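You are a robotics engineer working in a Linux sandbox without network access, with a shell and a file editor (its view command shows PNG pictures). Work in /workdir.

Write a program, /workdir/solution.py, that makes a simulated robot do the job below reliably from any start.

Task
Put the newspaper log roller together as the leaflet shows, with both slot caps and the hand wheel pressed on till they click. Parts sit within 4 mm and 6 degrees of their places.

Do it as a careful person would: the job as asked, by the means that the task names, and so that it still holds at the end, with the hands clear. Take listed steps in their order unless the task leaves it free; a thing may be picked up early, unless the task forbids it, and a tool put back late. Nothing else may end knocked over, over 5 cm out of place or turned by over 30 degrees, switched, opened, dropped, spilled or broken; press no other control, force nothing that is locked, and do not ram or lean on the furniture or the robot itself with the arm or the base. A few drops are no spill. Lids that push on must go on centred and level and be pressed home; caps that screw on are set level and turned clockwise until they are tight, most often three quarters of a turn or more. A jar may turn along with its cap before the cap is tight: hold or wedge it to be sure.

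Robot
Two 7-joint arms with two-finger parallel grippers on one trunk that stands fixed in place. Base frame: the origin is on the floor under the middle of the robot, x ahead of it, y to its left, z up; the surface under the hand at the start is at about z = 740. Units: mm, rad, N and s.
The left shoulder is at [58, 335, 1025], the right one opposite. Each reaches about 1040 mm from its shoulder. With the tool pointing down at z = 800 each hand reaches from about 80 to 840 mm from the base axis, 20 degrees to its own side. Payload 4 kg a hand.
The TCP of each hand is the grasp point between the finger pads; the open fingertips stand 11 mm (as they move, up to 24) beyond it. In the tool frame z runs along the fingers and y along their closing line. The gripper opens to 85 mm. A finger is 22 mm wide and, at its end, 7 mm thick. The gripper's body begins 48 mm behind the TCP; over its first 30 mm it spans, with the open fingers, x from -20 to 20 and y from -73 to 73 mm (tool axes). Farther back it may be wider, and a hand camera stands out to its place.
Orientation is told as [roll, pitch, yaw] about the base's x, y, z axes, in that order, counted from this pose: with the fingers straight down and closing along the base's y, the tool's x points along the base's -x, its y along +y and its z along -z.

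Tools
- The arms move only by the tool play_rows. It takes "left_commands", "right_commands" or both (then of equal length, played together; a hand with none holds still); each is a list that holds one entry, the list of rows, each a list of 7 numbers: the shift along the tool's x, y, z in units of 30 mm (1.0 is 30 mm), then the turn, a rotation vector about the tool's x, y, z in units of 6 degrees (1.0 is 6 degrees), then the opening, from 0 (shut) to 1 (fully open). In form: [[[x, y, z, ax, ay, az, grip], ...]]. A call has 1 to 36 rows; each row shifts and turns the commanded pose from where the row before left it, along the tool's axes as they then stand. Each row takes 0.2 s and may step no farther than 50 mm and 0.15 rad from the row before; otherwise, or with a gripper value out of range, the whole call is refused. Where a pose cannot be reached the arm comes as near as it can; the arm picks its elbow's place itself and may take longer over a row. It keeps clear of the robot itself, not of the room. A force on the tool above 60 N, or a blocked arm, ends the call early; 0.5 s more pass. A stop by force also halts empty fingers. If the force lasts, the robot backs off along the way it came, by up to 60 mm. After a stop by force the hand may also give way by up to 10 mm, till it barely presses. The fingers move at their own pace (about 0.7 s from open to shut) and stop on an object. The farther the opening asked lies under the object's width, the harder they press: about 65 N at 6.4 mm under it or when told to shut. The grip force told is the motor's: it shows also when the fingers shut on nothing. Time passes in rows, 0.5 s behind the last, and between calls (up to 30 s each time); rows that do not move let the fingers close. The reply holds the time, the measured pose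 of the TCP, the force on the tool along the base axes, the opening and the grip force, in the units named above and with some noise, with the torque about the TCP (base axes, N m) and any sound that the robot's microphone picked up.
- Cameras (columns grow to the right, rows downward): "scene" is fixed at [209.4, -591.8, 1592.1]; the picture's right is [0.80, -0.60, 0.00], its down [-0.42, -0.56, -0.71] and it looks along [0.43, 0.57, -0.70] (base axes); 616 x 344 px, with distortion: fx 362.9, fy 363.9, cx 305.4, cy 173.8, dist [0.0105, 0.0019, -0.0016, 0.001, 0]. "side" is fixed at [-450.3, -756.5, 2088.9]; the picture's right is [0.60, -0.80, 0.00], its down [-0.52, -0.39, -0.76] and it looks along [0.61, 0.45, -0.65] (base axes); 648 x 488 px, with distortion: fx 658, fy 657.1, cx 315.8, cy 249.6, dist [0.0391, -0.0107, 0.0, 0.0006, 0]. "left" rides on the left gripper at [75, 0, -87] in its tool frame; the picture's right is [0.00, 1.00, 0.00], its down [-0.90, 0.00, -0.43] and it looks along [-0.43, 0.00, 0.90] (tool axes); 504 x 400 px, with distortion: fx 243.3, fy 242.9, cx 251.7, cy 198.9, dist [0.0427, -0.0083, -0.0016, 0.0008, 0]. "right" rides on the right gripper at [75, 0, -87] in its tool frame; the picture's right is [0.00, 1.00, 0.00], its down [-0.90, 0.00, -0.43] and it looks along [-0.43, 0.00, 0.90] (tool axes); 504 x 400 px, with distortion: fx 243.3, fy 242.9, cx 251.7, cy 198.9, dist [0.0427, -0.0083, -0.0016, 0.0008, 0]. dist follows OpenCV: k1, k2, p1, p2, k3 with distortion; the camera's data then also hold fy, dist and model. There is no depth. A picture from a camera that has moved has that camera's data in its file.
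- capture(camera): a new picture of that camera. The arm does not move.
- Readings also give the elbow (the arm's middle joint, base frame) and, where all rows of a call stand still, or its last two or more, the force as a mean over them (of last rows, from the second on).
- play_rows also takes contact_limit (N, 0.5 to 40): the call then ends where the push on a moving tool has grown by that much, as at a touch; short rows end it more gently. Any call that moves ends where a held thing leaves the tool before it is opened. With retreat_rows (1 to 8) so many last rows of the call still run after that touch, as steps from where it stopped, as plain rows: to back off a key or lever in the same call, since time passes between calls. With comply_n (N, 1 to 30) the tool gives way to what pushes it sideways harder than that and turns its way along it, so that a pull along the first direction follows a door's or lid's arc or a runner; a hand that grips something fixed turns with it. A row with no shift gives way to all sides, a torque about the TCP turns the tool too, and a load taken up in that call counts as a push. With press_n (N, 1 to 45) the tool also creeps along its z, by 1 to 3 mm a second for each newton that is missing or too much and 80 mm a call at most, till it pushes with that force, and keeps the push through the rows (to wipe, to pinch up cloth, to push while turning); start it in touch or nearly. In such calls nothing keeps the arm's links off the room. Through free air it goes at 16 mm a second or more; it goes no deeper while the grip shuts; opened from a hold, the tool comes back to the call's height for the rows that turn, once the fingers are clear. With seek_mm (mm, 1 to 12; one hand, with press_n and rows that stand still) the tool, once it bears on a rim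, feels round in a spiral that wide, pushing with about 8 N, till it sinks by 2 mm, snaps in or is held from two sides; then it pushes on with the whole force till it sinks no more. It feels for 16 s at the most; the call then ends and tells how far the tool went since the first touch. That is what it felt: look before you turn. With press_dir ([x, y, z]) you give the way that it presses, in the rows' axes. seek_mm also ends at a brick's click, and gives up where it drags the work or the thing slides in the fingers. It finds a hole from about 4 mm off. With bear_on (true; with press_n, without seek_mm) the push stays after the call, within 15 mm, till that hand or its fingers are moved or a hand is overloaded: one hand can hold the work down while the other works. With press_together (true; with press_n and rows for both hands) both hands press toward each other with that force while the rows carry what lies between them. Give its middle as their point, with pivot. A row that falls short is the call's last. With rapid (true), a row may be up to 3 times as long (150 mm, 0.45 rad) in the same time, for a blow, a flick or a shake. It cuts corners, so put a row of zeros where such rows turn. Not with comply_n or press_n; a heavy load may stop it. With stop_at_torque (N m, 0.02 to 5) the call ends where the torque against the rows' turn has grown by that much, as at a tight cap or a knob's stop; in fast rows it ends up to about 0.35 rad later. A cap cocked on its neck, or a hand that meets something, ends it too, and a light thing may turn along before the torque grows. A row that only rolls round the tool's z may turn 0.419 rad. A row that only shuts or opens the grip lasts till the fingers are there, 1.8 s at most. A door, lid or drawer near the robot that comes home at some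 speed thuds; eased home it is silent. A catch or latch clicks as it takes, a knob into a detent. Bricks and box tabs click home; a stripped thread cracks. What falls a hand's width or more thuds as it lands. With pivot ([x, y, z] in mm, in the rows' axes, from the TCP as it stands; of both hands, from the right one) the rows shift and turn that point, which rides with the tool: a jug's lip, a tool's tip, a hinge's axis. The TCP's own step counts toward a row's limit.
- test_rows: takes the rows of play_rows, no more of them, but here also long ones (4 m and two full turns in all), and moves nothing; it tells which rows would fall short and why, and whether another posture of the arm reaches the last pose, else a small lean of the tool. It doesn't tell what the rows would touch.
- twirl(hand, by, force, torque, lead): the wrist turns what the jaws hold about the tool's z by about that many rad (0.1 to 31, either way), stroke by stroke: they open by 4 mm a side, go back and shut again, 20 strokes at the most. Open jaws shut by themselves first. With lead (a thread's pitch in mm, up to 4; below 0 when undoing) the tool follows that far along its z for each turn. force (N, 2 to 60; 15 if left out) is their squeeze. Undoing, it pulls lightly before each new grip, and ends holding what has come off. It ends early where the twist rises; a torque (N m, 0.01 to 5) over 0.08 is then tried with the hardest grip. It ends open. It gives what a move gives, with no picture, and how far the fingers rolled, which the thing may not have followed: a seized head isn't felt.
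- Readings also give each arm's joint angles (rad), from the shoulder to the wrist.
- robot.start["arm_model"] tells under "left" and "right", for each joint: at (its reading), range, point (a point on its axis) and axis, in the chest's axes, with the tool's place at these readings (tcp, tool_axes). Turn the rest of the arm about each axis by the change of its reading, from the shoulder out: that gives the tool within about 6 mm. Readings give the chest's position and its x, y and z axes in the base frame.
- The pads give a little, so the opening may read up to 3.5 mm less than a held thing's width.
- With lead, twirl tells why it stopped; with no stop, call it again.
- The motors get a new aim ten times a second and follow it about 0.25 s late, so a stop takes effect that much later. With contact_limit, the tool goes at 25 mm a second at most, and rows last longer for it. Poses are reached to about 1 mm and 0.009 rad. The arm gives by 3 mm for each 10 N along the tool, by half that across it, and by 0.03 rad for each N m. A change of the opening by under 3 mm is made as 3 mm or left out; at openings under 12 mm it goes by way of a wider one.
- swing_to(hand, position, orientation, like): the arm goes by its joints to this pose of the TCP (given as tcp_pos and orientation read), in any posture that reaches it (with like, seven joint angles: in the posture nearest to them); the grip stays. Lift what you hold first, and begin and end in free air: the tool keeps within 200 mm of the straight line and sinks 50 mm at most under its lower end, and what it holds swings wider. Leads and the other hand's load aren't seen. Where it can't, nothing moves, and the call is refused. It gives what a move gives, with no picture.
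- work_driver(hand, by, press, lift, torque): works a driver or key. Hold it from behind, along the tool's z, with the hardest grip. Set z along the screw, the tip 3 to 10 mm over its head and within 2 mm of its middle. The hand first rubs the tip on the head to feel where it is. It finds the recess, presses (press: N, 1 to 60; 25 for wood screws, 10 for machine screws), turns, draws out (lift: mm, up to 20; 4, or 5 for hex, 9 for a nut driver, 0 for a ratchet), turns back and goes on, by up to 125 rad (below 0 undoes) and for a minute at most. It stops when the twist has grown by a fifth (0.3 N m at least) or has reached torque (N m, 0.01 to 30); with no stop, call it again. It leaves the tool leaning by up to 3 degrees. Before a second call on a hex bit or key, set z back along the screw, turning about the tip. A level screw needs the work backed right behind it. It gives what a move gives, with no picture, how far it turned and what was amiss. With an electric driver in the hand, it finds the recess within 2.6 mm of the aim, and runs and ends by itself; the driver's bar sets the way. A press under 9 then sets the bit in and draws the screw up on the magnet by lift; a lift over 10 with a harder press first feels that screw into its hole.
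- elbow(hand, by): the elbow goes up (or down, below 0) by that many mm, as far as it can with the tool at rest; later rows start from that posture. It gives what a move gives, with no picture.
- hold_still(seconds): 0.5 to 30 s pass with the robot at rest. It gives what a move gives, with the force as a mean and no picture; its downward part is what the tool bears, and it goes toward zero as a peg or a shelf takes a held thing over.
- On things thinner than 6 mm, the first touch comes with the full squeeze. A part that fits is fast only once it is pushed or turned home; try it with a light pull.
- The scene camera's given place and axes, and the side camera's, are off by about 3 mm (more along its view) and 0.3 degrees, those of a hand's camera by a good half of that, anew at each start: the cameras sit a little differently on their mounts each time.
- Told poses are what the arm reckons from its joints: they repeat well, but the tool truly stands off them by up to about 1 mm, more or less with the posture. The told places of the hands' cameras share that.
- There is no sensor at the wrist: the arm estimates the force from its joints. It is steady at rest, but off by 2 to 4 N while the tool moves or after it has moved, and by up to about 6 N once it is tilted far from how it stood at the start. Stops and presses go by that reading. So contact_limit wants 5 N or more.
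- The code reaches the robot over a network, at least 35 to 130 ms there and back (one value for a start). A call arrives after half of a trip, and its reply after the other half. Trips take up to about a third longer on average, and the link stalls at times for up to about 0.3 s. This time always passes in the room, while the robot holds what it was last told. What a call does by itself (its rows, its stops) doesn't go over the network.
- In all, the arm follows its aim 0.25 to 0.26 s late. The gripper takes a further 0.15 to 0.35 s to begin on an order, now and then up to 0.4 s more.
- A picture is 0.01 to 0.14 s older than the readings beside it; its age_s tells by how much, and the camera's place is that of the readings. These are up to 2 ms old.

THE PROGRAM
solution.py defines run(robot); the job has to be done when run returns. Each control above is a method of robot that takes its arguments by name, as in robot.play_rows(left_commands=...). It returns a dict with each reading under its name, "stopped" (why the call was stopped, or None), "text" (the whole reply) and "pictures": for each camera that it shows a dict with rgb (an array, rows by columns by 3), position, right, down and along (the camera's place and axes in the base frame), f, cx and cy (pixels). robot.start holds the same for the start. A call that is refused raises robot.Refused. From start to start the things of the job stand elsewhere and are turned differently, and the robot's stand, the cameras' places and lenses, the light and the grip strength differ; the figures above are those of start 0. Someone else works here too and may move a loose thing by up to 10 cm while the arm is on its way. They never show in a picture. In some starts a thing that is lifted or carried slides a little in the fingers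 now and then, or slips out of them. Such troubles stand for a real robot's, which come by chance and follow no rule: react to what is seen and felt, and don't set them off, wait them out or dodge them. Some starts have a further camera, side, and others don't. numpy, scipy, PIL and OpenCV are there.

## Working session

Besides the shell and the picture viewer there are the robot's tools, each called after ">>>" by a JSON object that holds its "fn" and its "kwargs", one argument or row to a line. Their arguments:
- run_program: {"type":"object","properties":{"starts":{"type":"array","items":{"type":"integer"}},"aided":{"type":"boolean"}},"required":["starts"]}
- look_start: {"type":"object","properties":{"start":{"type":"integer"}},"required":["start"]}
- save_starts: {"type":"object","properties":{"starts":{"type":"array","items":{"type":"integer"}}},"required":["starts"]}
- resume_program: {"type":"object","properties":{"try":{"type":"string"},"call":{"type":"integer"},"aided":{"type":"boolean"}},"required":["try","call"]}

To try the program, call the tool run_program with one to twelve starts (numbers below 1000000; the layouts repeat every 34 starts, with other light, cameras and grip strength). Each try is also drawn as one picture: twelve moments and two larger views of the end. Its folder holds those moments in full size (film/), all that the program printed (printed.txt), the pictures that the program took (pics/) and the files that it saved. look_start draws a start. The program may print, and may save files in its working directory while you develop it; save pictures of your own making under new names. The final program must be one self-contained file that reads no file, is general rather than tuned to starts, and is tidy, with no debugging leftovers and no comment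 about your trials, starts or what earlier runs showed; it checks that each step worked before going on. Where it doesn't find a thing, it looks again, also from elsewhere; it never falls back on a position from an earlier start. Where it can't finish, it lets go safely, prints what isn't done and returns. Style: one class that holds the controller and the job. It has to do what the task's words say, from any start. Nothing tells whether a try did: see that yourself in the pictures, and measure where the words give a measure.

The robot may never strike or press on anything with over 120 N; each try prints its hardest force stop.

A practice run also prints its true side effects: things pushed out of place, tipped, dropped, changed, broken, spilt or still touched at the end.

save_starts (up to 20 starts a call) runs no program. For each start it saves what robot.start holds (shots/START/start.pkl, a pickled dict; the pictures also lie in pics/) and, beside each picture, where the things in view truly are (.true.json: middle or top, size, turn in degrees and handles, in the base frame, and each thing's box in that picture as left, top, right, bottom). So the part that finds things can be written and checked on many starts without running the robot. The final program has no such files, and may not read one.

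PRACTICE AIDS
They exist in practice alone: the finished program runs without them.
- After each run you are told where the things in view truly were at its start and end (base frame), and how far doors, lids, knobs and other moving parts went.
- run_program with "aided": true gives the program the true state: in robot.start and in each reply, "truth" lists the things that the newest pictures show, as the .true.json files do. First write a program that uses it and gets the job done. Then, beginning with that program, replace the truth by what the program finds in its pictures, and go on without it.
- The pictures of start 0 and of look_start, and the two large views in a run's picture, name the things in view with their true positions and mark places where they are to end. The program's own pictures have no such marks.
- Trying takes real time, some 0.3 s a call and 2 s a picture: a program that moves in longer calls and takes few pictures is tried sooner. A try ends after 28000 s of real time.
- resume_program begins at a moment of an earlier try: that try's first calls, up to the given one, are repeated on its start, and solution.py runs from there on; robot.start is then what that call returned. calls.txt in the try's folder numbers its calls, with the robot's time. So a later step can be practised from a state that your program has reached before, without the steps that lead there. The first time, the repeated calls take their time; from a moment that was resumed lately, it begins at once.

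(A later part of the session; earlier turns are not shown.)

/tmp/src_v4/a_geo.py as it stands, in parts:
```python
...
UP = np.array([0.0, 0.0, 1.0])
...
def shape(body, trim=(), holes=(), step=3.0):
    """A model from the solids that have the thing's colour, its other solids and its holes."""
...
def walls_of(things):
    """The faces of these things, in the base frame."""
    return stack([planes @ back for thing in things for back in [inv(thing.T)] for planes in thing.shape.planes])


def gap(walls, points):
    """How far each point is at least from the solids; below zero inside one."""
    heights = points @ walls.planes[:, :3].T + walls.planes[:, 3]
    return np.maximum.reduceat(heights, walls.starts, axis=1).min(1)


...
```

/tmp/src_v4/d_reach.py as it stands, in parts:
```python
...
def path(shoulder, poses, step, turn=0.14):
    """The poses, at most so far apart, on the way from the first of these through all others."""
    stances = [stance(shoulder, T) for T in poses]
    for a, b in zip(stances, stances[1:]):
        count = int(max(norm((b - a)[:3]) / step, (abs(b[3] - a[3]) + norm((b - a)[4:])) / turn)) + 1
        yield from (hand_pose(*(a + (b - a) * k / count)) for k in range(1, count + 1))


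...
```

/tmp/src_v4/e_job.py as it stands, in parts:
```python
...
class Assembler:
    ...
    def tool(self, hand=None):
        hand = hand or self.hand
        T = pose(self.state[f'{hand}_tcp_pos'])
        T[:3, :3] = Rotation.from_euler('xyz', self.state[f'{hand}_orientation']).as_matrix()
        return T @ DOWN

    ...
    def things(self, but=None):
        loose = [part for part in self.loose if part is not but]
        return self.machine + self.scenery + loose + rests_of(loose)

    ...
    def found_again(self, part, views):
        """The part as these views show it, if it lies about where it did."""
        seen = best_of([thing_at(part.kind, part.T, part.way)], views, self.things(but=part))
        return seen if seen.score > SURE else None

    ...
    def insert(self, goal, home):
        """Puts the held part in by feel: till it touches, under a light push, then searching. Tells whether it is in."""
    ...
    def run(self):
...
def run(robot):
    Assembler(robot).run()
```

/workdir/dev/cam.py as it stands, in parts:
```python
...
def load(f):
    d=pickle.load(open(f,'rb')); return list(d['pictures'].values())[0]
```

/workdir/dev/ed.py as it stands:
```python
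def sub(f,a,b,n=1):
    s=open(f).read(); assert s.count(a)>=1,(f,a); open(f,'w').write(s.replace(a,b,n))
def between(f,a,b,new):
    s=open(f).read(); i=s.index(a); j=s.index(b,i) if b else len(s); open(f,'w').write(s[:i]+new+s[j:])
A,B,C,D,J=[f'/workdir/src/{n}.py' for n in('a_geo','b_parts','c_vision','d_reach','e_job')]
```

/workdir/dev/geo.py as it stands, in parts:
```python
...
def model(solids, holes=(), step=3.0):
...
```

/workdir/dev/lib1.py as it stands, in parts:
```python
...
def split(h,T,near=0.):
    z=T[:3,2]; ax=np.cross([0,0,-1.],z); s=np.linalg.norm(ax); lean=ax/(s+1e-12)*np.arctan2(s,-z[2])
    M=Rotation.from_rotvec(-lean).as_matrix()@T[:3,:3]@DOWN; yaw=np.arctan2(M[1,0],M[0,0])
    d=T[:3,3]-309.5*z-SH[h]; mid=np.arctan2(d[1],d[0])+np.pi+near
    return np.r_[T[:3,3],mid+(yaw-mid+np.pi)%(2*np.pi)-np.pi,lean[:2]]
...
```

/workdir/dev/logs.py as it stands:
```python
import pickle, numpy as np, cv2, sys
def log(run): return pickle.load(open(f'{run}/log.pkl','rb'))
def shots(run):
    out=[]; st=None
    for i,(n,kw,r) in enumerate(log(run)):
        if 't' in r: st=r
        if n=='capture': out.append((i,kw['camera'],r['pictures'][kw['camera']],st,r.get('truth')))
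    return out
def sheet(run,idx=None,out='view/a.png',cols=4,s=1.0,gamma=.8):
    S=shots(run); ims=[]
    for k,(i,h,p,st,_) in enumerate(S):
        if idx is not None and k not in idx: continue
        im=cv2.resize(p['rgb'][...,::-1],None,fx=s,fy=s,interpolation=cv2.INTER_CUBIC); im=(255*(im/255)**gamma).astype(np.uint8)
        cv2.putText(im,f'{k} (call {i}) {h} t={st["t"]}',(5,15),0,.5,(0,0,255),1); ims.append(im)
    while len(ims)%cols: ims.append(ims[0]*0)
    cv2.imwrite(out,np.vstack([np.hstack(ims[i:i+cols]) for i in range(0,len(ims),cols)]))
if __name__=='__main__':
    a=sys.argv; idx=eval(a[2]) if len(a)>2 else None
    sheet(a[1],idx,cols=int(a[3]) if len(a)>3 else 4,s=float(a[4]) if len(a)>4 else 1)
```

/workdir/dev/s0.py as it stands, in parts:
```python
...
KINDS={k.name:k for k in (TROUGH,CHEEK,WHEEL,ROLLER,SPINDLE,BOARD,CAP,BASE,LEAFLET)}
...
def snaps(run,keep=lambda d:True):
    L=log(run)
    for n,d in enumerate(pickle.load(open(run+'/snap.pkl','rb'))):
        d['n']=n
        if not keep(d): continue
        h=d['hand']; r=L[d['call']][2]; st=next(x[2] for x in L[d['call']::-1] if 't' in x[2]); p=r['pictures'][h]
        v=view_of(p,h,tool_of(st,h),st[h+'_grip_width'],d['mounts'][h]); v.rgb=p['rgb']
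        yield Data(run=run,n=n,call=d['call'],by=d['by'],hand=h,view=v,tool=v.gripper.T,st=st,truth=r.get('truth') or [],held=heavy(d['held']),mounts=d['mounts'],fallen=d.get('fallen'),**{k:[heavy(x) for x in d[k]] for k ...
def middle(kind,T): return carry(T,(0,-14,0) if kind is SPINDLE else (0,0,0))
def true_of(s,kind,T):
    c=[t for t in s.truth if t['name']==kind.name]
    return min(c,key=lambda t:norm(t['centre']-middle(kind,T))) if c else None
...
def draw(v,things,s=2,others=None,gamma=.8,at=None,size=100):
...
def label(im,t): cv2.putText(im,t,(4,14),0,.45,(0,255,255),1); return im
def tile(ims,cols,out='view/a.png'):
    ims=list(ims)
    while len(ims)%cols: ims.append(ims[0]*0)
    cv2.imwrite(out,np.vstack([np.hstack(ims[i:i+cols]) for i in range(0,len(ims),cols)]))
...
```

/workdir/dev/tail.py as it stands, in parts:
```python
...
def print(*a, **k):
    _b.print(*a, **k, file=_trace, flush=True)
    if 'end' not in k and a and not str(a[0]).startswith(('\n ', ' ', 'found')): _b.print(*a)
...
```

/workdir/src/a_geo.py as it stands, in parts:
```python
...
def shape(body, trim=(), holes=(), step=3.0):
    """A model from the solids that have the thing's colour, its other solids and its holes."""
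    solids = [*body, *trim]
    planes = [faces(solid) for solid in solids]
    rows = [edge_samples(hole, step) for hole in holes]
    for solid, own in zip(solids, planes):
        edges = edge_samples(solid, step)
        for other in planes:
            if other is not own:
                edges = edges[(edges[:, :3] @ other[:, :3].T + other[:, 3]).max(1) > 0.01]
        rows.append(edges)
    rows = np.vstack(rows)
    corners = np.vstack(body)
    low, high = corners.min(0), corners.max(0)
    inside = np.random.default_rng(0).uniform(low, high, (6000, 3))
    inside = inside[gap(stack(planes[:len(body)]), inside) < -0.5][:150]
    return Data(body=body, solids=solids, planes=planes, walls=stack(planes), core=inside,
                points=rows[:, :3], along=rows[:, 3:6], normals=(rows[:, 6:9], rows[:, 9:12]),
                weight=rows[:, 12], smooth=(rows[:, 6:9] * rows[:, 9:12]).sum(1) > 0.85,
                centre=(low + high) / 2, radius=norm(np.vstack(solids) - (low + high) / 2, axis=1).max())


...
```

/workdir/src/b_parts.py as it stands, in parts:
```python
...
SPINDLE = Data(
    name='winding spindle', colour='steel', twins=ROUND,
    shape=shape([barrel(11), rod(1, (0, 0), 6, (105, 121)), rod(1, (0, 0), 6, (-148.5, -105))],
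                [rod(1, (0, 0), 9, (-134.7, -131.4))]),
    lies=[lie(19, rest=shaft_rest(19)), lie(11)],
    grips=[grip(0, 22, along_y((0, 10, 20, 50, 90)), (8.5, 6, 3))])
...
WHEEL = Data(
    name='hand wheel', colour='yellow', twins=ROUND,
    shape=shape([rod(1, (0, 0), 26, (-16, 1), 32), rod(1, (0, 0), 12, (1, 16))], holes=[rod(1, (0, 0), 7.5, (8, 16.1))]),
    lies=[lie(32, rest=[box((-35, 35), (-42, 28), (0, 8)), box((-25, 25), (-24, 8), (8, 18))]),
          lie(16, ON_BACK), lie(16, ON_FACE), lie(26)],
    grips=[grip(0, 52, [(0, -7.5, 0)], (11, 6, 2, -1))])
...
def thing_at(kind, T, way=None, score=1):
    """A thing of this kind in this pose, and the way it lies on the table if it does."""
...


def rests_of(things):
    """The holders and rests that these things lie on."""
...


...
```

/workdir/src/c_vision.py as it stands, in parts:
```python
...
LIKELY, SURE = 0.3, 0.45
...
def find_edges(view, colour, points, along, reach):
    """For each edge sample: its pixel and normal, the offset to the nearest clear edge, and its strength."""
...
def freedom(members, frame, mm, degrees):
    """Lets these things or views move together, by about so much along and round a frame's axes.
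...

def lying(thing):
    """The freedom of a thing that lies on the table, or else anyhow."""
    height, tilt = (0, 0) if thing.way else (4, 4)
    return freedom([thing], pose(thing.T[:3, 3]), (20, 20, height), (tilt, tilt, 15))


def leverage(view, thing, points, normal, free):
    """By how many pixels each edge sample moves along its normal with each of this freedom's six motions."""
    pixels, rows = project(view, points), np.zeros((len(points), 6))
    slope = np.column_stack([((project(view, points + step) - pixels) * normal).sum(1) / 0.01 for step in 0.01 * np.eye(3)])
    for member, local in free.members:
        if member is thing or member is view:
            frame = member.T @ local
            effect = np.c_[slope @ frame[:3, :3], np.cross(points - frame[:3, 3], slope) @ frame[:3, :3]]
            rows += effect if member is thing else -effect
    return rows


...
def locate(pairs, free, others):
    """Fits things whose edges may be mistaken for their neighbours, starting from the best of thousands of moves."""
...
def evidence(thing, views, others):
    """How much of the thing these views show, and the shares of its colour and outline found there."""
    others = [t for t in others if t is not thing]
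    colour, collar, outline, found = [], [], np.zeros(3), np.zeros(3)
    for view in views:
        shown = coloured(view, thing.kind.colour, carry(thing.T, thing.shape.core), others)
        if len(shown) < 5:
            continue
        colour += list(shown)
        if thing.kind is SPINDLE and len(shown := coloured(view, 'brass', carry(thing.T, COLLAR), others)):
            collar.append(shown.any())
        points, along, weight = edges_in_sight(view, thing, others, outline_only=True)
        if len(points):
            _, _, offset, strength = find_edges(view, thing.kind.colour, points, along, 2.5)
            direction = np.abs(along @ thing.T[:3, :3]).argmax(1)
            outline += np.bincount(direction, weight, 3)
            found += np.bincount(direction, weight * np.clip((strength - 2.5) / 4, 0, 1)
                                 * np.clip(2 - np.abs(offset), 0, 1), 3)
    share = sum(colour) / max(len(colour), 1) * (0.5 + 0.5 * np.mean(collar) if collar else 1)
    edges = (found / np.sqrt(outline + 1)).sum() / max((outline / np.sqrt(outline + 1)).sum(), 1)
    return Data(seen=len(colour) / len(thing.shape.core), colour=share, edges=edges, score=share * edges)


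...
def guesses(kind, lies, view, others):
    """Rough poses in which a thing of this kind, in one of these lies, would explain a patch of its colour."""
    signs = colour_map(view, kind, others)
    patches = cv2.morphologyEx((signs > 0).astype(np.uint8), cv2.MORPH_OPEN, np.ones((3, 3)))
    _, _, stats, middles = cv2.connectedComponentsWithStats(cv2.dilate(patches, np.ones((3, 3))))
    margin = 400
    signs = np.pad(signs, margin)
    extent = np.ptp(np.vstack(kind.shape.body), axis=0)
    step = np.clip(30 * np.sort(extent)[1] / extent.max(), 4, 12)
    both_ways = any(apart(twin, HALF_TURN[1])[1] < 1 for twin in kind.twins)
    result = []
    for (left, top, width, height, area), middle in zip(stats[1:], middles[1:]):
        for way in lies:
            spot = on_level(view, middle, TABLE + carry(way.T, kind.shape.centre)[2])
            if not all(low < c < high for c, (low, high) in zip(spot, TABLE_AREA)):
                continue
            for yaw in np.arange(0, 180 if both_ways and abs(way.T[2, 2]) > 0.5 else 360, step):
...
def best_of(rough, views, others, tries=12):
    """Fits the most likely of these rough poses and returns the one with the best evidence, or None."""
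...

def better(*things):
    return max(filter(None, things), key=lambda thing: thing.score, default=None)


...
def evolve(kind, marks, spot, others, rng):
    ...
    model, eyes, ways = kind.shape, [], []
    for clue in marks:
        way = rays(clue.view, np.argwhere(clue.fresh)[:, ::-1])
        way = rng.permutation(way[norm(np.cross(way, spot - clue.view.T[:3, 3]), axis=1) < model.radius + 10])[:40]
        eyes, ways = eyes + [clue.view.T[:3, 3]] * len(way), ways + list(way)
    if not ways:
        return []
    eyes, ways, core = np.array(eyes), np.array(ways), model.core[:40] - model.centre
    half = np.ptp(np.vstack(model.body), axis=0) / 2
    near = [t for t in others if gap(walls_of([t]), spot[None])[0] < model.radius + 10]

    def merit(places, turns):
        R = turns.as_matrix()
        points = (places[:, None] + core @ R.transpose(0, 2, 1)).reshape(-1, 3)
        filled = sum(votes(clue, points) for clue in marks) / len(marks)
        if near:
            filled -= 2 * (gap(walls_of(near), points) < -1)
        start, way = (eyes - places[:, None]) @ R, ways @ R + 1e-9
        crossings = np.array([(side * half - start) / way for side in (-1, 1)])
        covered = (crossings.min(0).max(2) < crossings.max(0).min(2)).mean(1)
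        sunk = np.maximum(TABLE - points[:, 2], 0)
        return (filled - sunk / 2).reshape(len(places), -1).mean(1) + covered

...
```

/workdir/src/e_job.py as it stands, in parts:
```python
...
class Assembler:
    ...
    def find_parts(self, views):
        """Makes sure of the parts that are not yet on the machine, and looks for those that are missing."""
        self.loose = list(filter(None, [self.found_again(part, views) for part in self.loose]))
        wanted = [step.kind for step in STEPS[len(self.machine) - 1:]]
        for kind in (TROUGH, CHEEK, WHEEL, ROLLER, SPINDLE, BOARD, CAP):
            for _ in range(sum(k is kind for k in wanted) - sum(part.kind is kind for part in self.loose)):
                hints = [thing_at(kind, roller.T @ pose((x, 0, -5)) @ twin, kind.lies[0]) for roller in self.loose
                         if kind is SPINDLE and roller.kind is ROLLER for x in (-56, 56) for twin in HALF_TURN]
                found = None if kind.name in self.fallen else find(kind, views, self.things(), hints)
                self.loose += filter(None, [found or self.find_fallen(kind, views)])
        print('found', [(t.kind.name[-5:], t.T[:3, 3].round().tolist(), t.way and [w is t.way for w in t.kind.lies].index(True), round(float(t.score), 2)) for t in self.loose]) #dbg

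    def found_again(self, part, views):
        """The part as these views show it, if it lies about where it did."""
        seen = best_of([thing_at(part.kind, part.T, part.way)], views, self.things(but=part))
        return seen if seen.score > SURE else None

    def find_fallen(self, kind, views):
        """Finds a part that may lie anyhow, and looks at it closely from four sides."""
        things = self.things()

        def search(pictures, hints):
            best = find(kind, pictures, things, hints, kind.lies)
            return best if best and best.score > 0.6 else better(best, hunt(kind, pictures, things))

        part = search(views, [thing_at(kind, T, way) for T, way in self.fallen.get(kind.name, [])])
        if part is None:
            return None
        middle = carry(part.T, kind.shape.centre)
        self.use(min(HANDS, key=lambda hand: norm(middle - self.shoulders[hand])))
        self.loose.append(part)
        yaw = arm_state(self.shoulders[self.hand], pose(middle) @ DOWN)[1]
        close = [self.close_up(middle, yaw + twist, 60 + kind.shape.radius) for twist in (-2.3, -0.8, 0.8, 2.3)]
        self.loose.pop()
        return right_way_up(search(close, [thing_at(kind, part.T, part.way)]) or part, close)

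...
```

View /workdir/view/a.png

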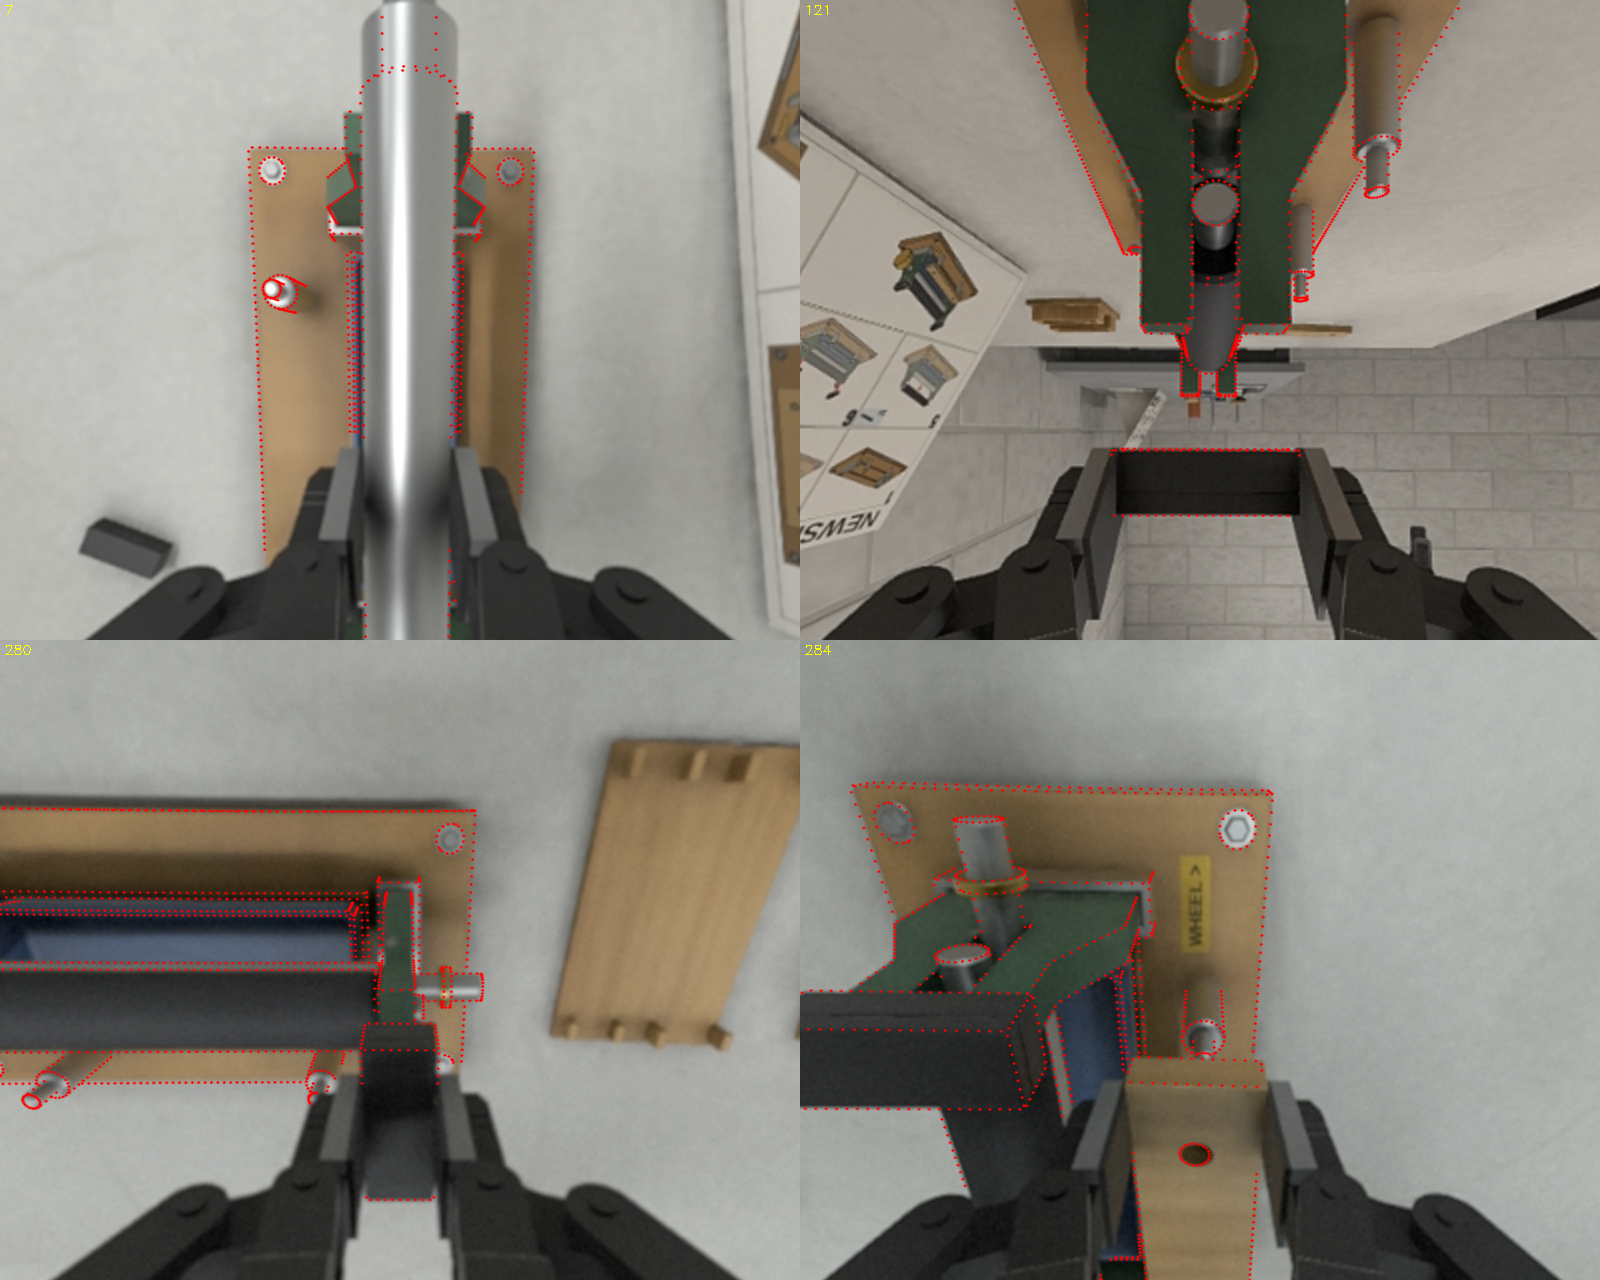

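```bash
cd /workdir && python3 - <<'E'
import sys; sys.path.insert(0,'dev')
from ed import *
between(C,"def lying(","def leverage",'''def lying(thing, mm=20, degrees=15):
    """The freedom of a thing that lies on the table, or else anyhow."""
    if not thing.way:
        return freedom([thing], None, np.minimum(mm, 10), min(degrees, 8))
    upright = np.abs(thing.way.T[2, :3]).round()
    return freedom([thing], None, mm * (1 - upright), degrees * upright)


''')
sub(C,"""            _, _, offset, strength = find_edges(view, thing.kind.colour, points, along, 2.5)
""","""            slack = max(1, 0.7 * view.focus[0] / norm(points.mean(0) - view.T[:3, 3]))
            _, _, offset, strength = find_edges(view, thing.kind.colour, points, along, 2.5 * slack)
""")
sub(C,"np.clip(2 - np.abs(offset), 0, 1)","np.clip(2 - np.abs(offset) / slack, 0, 1)")
sub(C,"def better(","""def seen_again(part, views, others):
    \"\"\"The part as these views show it, if it lies about where it did; else None.\"\"\"
    seen = best_of([thing_at(part.kind, part.T, part.way)], views, others)
    locate([(view, seen) for view in views], lying(seen, 1 + seen.shape.extent / 40, 0.7), others + rests_of([seen]))
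    seen.score = evidence(seen, views, others + rests_of([seen])).score
    return seen if seen.score > SURE else None


def better(""")
sub(A,"centre=(low + high) / 2, radius","extent=high - low, centre=(low + high) / 2, radius")
sub(C,"""    extent = np.ptp(np.vstack(kind.shape.body), axis=0)
    step = np.clip(30 * np.sort(extent)[1] / extent.max(), 4, 12)""","""    step = np.clip(30 * np.median(kind.shape.extent) / kind.shape.extent.max(), 4, 12)""")
sub(C,"    half = np.ptp(np.vstack(model.body), axis=0) / 2\n","")
sub(C,"[(side * half - start) / way for side in (-1, 1)]","[(side * model.extent - start) / way for side in (-0.5, 0.5)]")
between(J,"    def found_again","    def find_fallen","")
sub(J,"[self.found_again(part, views) for part in self.loose]","[seen_again(part, views, self.things(but=part)) for part in self.loose]")
sub(J,"self.found_again(part, views)","seen_again(part, views, self.things(but=part))")
E
cat > dev/bp.py <<'E'
# benchmark of the measurement before a pick
from s0 import *
from multiprocessing import Pool
CAL=pickle.load(open('/tmp/cal.pkl','rb')); SURE=0
def one(run):
    key=run[5:8]+'_'+run.split('start')[1]; out=[]; prev=None
    for s in snaps(run,lambda d:d['by']=='pick'):
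        if key in CAL: s.view.T=s.view.T@inv(s.mounts[s.hand])@CAL[key][0][s.hand]
        second=prev is not None and s.call-prev.call<=3 and abs(s.tool[2,3]-prev.tool[2,3]+70)<12
        low=s.tool[:3,3]-UP*70*(not second)
        part=min(s.loose,key=lambda t:gap(walls_of([t]),low[None])[0]); vs=[prev.view,s.view] if second else [s.view]
        loose=[t for t in s.loose if t is not part]; o=s.machine+s.scenery+loose+rests_of(loose)
        seen=seen_again(part,vs,o); prev=s
        if not seen: continue
        t=true_of(s,part.kind,seen.T); ev=evidence(seen,vs[-1:],o+rests_of([seen]))
        out.append(dict(run=key,n=s.n,kind=part.kind.name,second=second,way=bool(part.way),score=seen.score,last=ev.score,colour=ev.colour,seen=ev.seen,e=middle(part.kind,seen.T)-t['centre'] if t else np.full(3,99.),e0=middle(part.kind,part.T)-t['centre'] if t else np.full(3,99.)))
    return out
if __name__=='__main__':
    with Pool(2) as P: R=sum(P.map(one,sorted(r for a in sys.argv[1:] for r in glob.glob(f'runs/{a}*')),1),[])
    for k in KINDS:
        Q=[r for r in R if r['kind']==k and norm(r['e0'])<25]
        if not Q: continue
        E=np.array([r['e'] for r in Q]); sc=np.array([r['score'] for r in Q]); la=np.array([r['last'] for r in Q])
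        print(k[-7:],len(Q),E.mean(0),E.std(0),'score',np.percentile(sc,[0,5,50]).round(2).tolist(),'last',np.percentile(la,[0,5,50]).round(2).tolist(),'bad',[(r['run'],r['n'],r['e'].round().astype(int).tolist(),r['e0'].round().astype(int).tolist(),round(float(r['score']),2)) for r in Q if norm(r['e'])>3.2 or r['score']<.5])
    print('moved',[(r['run'],r['kind'][-4:],r['second'],round(float(r['score']),2),round(float(r['last']),2),round(norm(r['e']))) for r in R if norm(r['e0'])>=25])
E
python3 dev/bp.py 019 020; python3 dev/bl.py
```

```text
 trough 32 [0.3 0.2 0. ] [0.7 0.8 0.2] score [0.86, 0.87, 0.93] last [0.86, 0.87, 0.95] bad []
e cheek 54 [-0.1  0.1  0. ] [0.6 0.5 0.1] score [0.84, 0.88, 0.95] last [0.84, 0.87, 0.96] bad []
d wheel 24 [-0.7  0.4  0. ] [1.  0.7 0. ] score [0.59, 0.62, 0.81] last [0.25, 0.43, 0.81] bad []
 roller 26 [0.  0.1 0.1] [0.3 0.5 0.3] score [0.8, 0.84, 0.88] last [0.84, 0.85, 0.91] bad []
spindle 28 [ 1.1 -1.8  0.3] [0.8 6.6 2.3] score [0.61, 0.62, 0.72] last [0.57, 0.62, 0.72] bad [('019_10', 42, [1, -22, 6], [1, -11, 0], 0.69), ('019_10', 43, [1, -28, 9], [0, -15, 4], 0.68), ('019_6', 58, [1, 2, -5], [1, 0, -6], 0.69), ('019_6', 59, [1, 1, -3], [1, 1, -4], 0.71), ('020_21', 27, [4, 0, 0], [3, 0, 0], 0.63)]
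d board 29 [-0.1  0.3 -0. ] [1.  0.8 0. ] score [0.95, 0.98, 0.99] last [0.96, 0.97, 0.99] bad []
lot cap 65 [0.6 0.4 0.5] [1.1 1.  1.1] score [0.88, 0.94, 1.0] last [0.88, 0.95, 0.99] bad [('019_10', 149, [3, 1, 4], [0, 1, -1], 0.96), ('019_10', 194, [2, 1, 3], [0, 0, -1], 0.98), ('019_10', 216, [3, 2, 5], [0, 1, -1], 0.94), ('019_10', 239, [2, 2, 2], [0, 1, -1], 0.98), ('019_10', 261, [3, 2, 4], [1, 1, -1], 0.99), ('019_10', 283, [3, 2, 4], [0, 1, -1], 0.95), ('019_10', 285, [2, 2, 3], [1, 1, -1], 0.98), ('020_19', 37, [3, -2, 0], [2, -1, 0], 1.0)]
moved [('019_10', ' cap', False, 0.98, 0.98, 171), ('019_10', ' cap', np.True_, 0.96, 0.95, 171)]
 trough n33 rel [-0.2 -0.1  1.5]+-[0.6 0.4 1. ] own [ 0.1 -0.2  0.9]+-[0.7 1.  1. ] slide [-0.9  0.1  0.6]+-[1.1 0.6 1.8] >1.5:0.03 0.56s
      0 
e cheek n67 rel [-0.3 -0.5  1. ]+-[1.8 0.6 2.4] own [-0.1  0.2  0.9]+-[1.8 0.7 2.3] slide [-0.5  0.2  0.4]+-[2.1 0.7 4.4] >1.5:0.09 0.22s
      16 112=020_14:[2,0,4] 113=020_14:[1,0,14] 185=020_17:[-1,0,7] 207=020_18:[1,-1,-5] 209=020_18:[-1,-1,-5] 210=020_18:[-1,0,-5] 211=020_18:[-6,-1,1]t7/1 212=020_18:[-8,-1,2] 213=020_18:[-8,0,1] 214=020_18:[-8,-1,1] 299=020_22:[8,-1,1]t9/0 300=020_22:[10,0,-2]t11/2 301=020_22:[13,-1,-3]t16/1 302=020_22:[13,-1,-2]t16/1
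d wheel n21 rel [0.2 0.  0.3]+-[0.3 0.4 0.5] own [0.1 0.5 0.5]+-[0.3 0.9 0.5] slide [0.3 0.1 0.1]+-[0.6 0.3 0.3] >1.5:0.00 0.18s
      0 
 roller n25 rel [ 0.1 -0.8  0.7]+-[0.4 0.5 0.5] own [-0.1  0.3  0.7]+-[0.7 0.9 0.6] slide [-0.7  0.2  0.6]+-[0.6 0.3 0.3] >1.5:0.12 0.25s
      2 15=019_10:[0,0,5] 16=019_10:[-1,-1,5]
spindle n30 rel [-0.1 -3.5  0.4]+-[0.5 5.6 1.2] own [-0.4 -3.8  0.6]+-[0.8 5.3 1.1] slide [-0.1 -0.2  0.7]+-[5.9 0.4 2.3] >1.5:0.27 0.29s
      6 7=019_10:[0,-15,0] 8=019_10:[1,-14,0] 9=019_10:[-1,-14,1] 10=019_10:[0,-15,1] 11=019_10:[1,-14,3] 12=019_10:[0,-15,1]
d board n15 rel [ 0.1 -0.2 -0.4]+-[0.4 0.6 0.3] own [ 0.2 -0.3 -0.1]+-[0.7 0.8 0.3] slide [-0.6  0.3  0.4]+-[1.4 0.3 0.5] >1.5:0.07 0.39s
      4 284=020_21:[-1,4,2]t4/4 285=020_21:[0,3,1]t4/0 286=020_21:[-1,3,1]t4/4 287=020_21:[0,3,1]t4/4
lot cap n45 rel [-0.2 -0.4  0.2]+-[0.8 0.6 0.9] own [ 0.2 -0.2  0.2]+-[0.7 0.9 1. ] slide [-0.3 -0.1  0.3]+-[0.9 0.7 0.6] >1.5:0.11 0.13s
      2 121=020_14:[0,-3,0] 280=020_21:[-3,0,-3]
```

```bash
cd /workdir && cat > /tmp/v1.py <<'E'
import sys; sys.path.insert(0,'dev')
from s0 import *
SURE=0; ims=[]
def show(run,ns,kind):
    for s in snaps(run,lambda d:d['n'] in ns or (not ns and d['by']=='pick')):
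        c=[t for t in s.loose if t.kind is kind and norm(t.T[:3,3]-s.tool[:3,3])<(130 if ns else 40)]
        if not c: continue
        part=c[0]; loose=[t for t in s.loose if t is not part]; o=s.machine+s.scenery+loose+rests_of(loose)
        seen=seen_again(part,[s.view],o); ev=evidence(seen,[s.view],o+rests_of([seen])); print(run,s.n,ev,true_of(s,kind,seen.T)['centre'],middle(kind,seen.T))
        ims.append(label(draw(s.view,[seen],1.5,others=o+rests_of([seen]),gamma=.7),f'{s.n} {ev.score:.2f}'))
        if not ns: return
show('runs/019_start10',(42,43),SPINDLE); show('runs/020_start21',(),WHEEL); show('runs/020_start18',(),WHEEL)
tile(ims,2)
E
python3 /tmp/v1.py
```

```text
Traceback (most recent call last):
  File "/tmp/v1.py", line 12, in <module>
    show('runs/019_start10',(42,43),SPINDLE); show('runs/020_start21',(),WHEEL); show('runs/020_start18',(),WHEEL)
    ~~~~^^^^^^^^^^^^^^^^^^^^^^^^^^^^^^^^^^^^
  File "/tmp/v1.py", line 9, in show
    seen=seen_again(part,[s.view],o); ev=evidence(seen,[s.view],o+rests_of([seen])); print(run,s.n,ev,true_of(s,kind,seen.T)['centre'],middle(kind,seen.T))
                                                                  ~~~~~~~~^^^^^^^^
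  File "<string>", line 276, in rests_of
AttributeError: 'NoneType' object has no attribute 'way'
```

View /workdir/view/a.png

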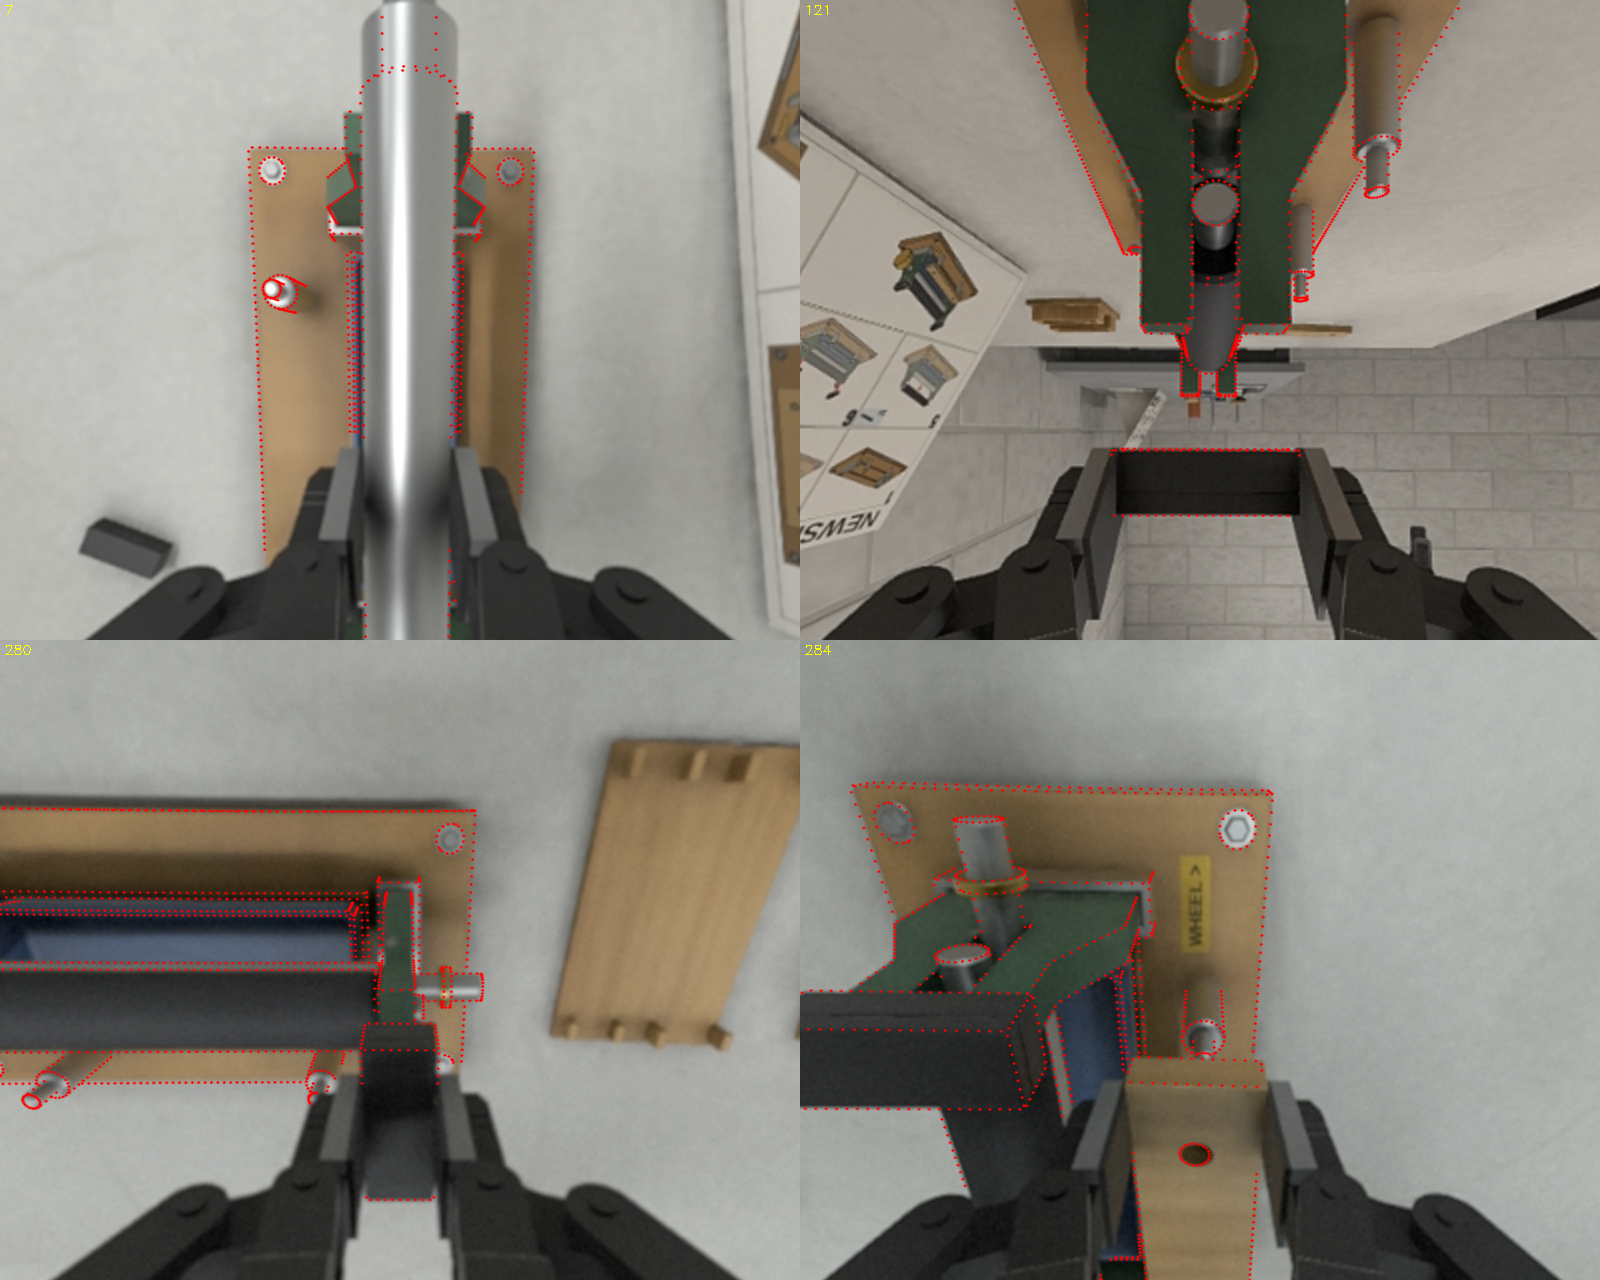

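```bash
cd /workdir && sed -i 's/SURE=0/import s0; s0.SURE=-1/' /tmp/v1.py dev/bp.py && python3 /tmp/v1.py && python3 dev/bp.py 019 020
```

```text
runs/019_start10 42 namespace(seen=0.98, colour=np.float64(0.4931972789115646), edges=np.float64(0.7012397434721592), score=np.float64(0.34584953334511254)) [699.0, -11.0, 857.0] [699.6 -30.  862.1]
runs/019_start10 43 namespace(seen=0.7666666666666667, colour=np.float64(1.0), edges=np.float64(0.7798642309302334), score=np.float64(0.7798642309302334)) [699.0, -11.0, 857.0] [699.1 -21.6 860.3]
runs/020_start18 70 namespace(seen=0.8733333333333333, colour=np.float64(0.916030534351145), edges=np.float64(0.5351030579460572), score=np.float64(0.49017074010325845)) [550.0, -469.0, 772.0] [ 549.4 -464.9  772. ]
 trough 32 [0.3 0.2 0. ] [0.7 0.8 0.2] score [0.86, 0.87, 0.93] last [0.86, 0.87, 0.95] bad []
e cheek 54 [-0.1  0.1  0. ] [0.6 0.5 0.1] score [0.84, 0.88, 0.95] last [0.84, 0.87, 0.96] bad []
d wheel 24 [-0.7  0.4  0. ] [1.  0.7 0. ] score [0.59, 0.62, 0.81] last [0.25, 0.43, 0.81] bad []
 roller 26 [0.  0.1 0.1] [0.3 0.5 0.3] score [0.8, 0.84, 0.88] last [0.84, 0.85, 0.91] bad []
spindle 28 [ 1.1 -1.8  0.3] [0.8 6.6 2.3] score [0.61, 0.62, 0.72] last [0.57, 0.62, 0.72] bad [('019_10', 42, [1, -22, 6], [1, -11, 0], 0.69), ('019_10', 43, [1, -28, 9], [0, -15, 4], 0.68), ('019_6', 58, [1, 2, -5], [1, 0, -6], 0.69), ('019_6', 59, [1, 1, -3], [1, 1, -4], 0.71), ('020_21', 27, [4, 0, 0], [3, 0, 0], 0.63)]
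d board 29 [-0.1  0.3 -0. ] [1.  0.8 0. ] score [0.95, 0.98, 0.99] last [0.96, 0.97, 0.99] bad []
lot cap 65 [0.6 0.4 0.5] [1.1 1.  1.1] score [0.88, 0.94, 1.0] last [0.88, 0.95, 0.99] bad [('019_10', 149, [3, 1, 4], [0, 1, -1], 0.96), ('019_10', 194, [2, 1, 3], [0, 0, -1], 0.98), ('019_10', 216, [3, 2, 5], [0, 1, -1], 0.94), ('019_10', 239, [2, 2, 2], [0, 1, -1], 0.98), ('019_10', 261, [3, 2, 4], [1, 1, -1], 0.99), ('019_10', 283, [3, 2, 4], [0, 1, -1], 0.95), ('019_10', 285, [2, 2, 3], [1, 1, -1], 0.98), ('020_19', 37, [3, -2, 0], [2, -1, 0], 1.0)]
moved [('019_10', ' cap', False, 0.98, 0.98, 171), ('019_10', ' cap', np.True_, 0.96, 0.95, 171), ('019_6', ' cap', np.True_, 0.25, 0.0, 62), ('020_16', ' cap', np.True_, 0.25, 0.0, 75), ('020_19', 'oard', np.True_, 0.29, 0.0, 96)]
```

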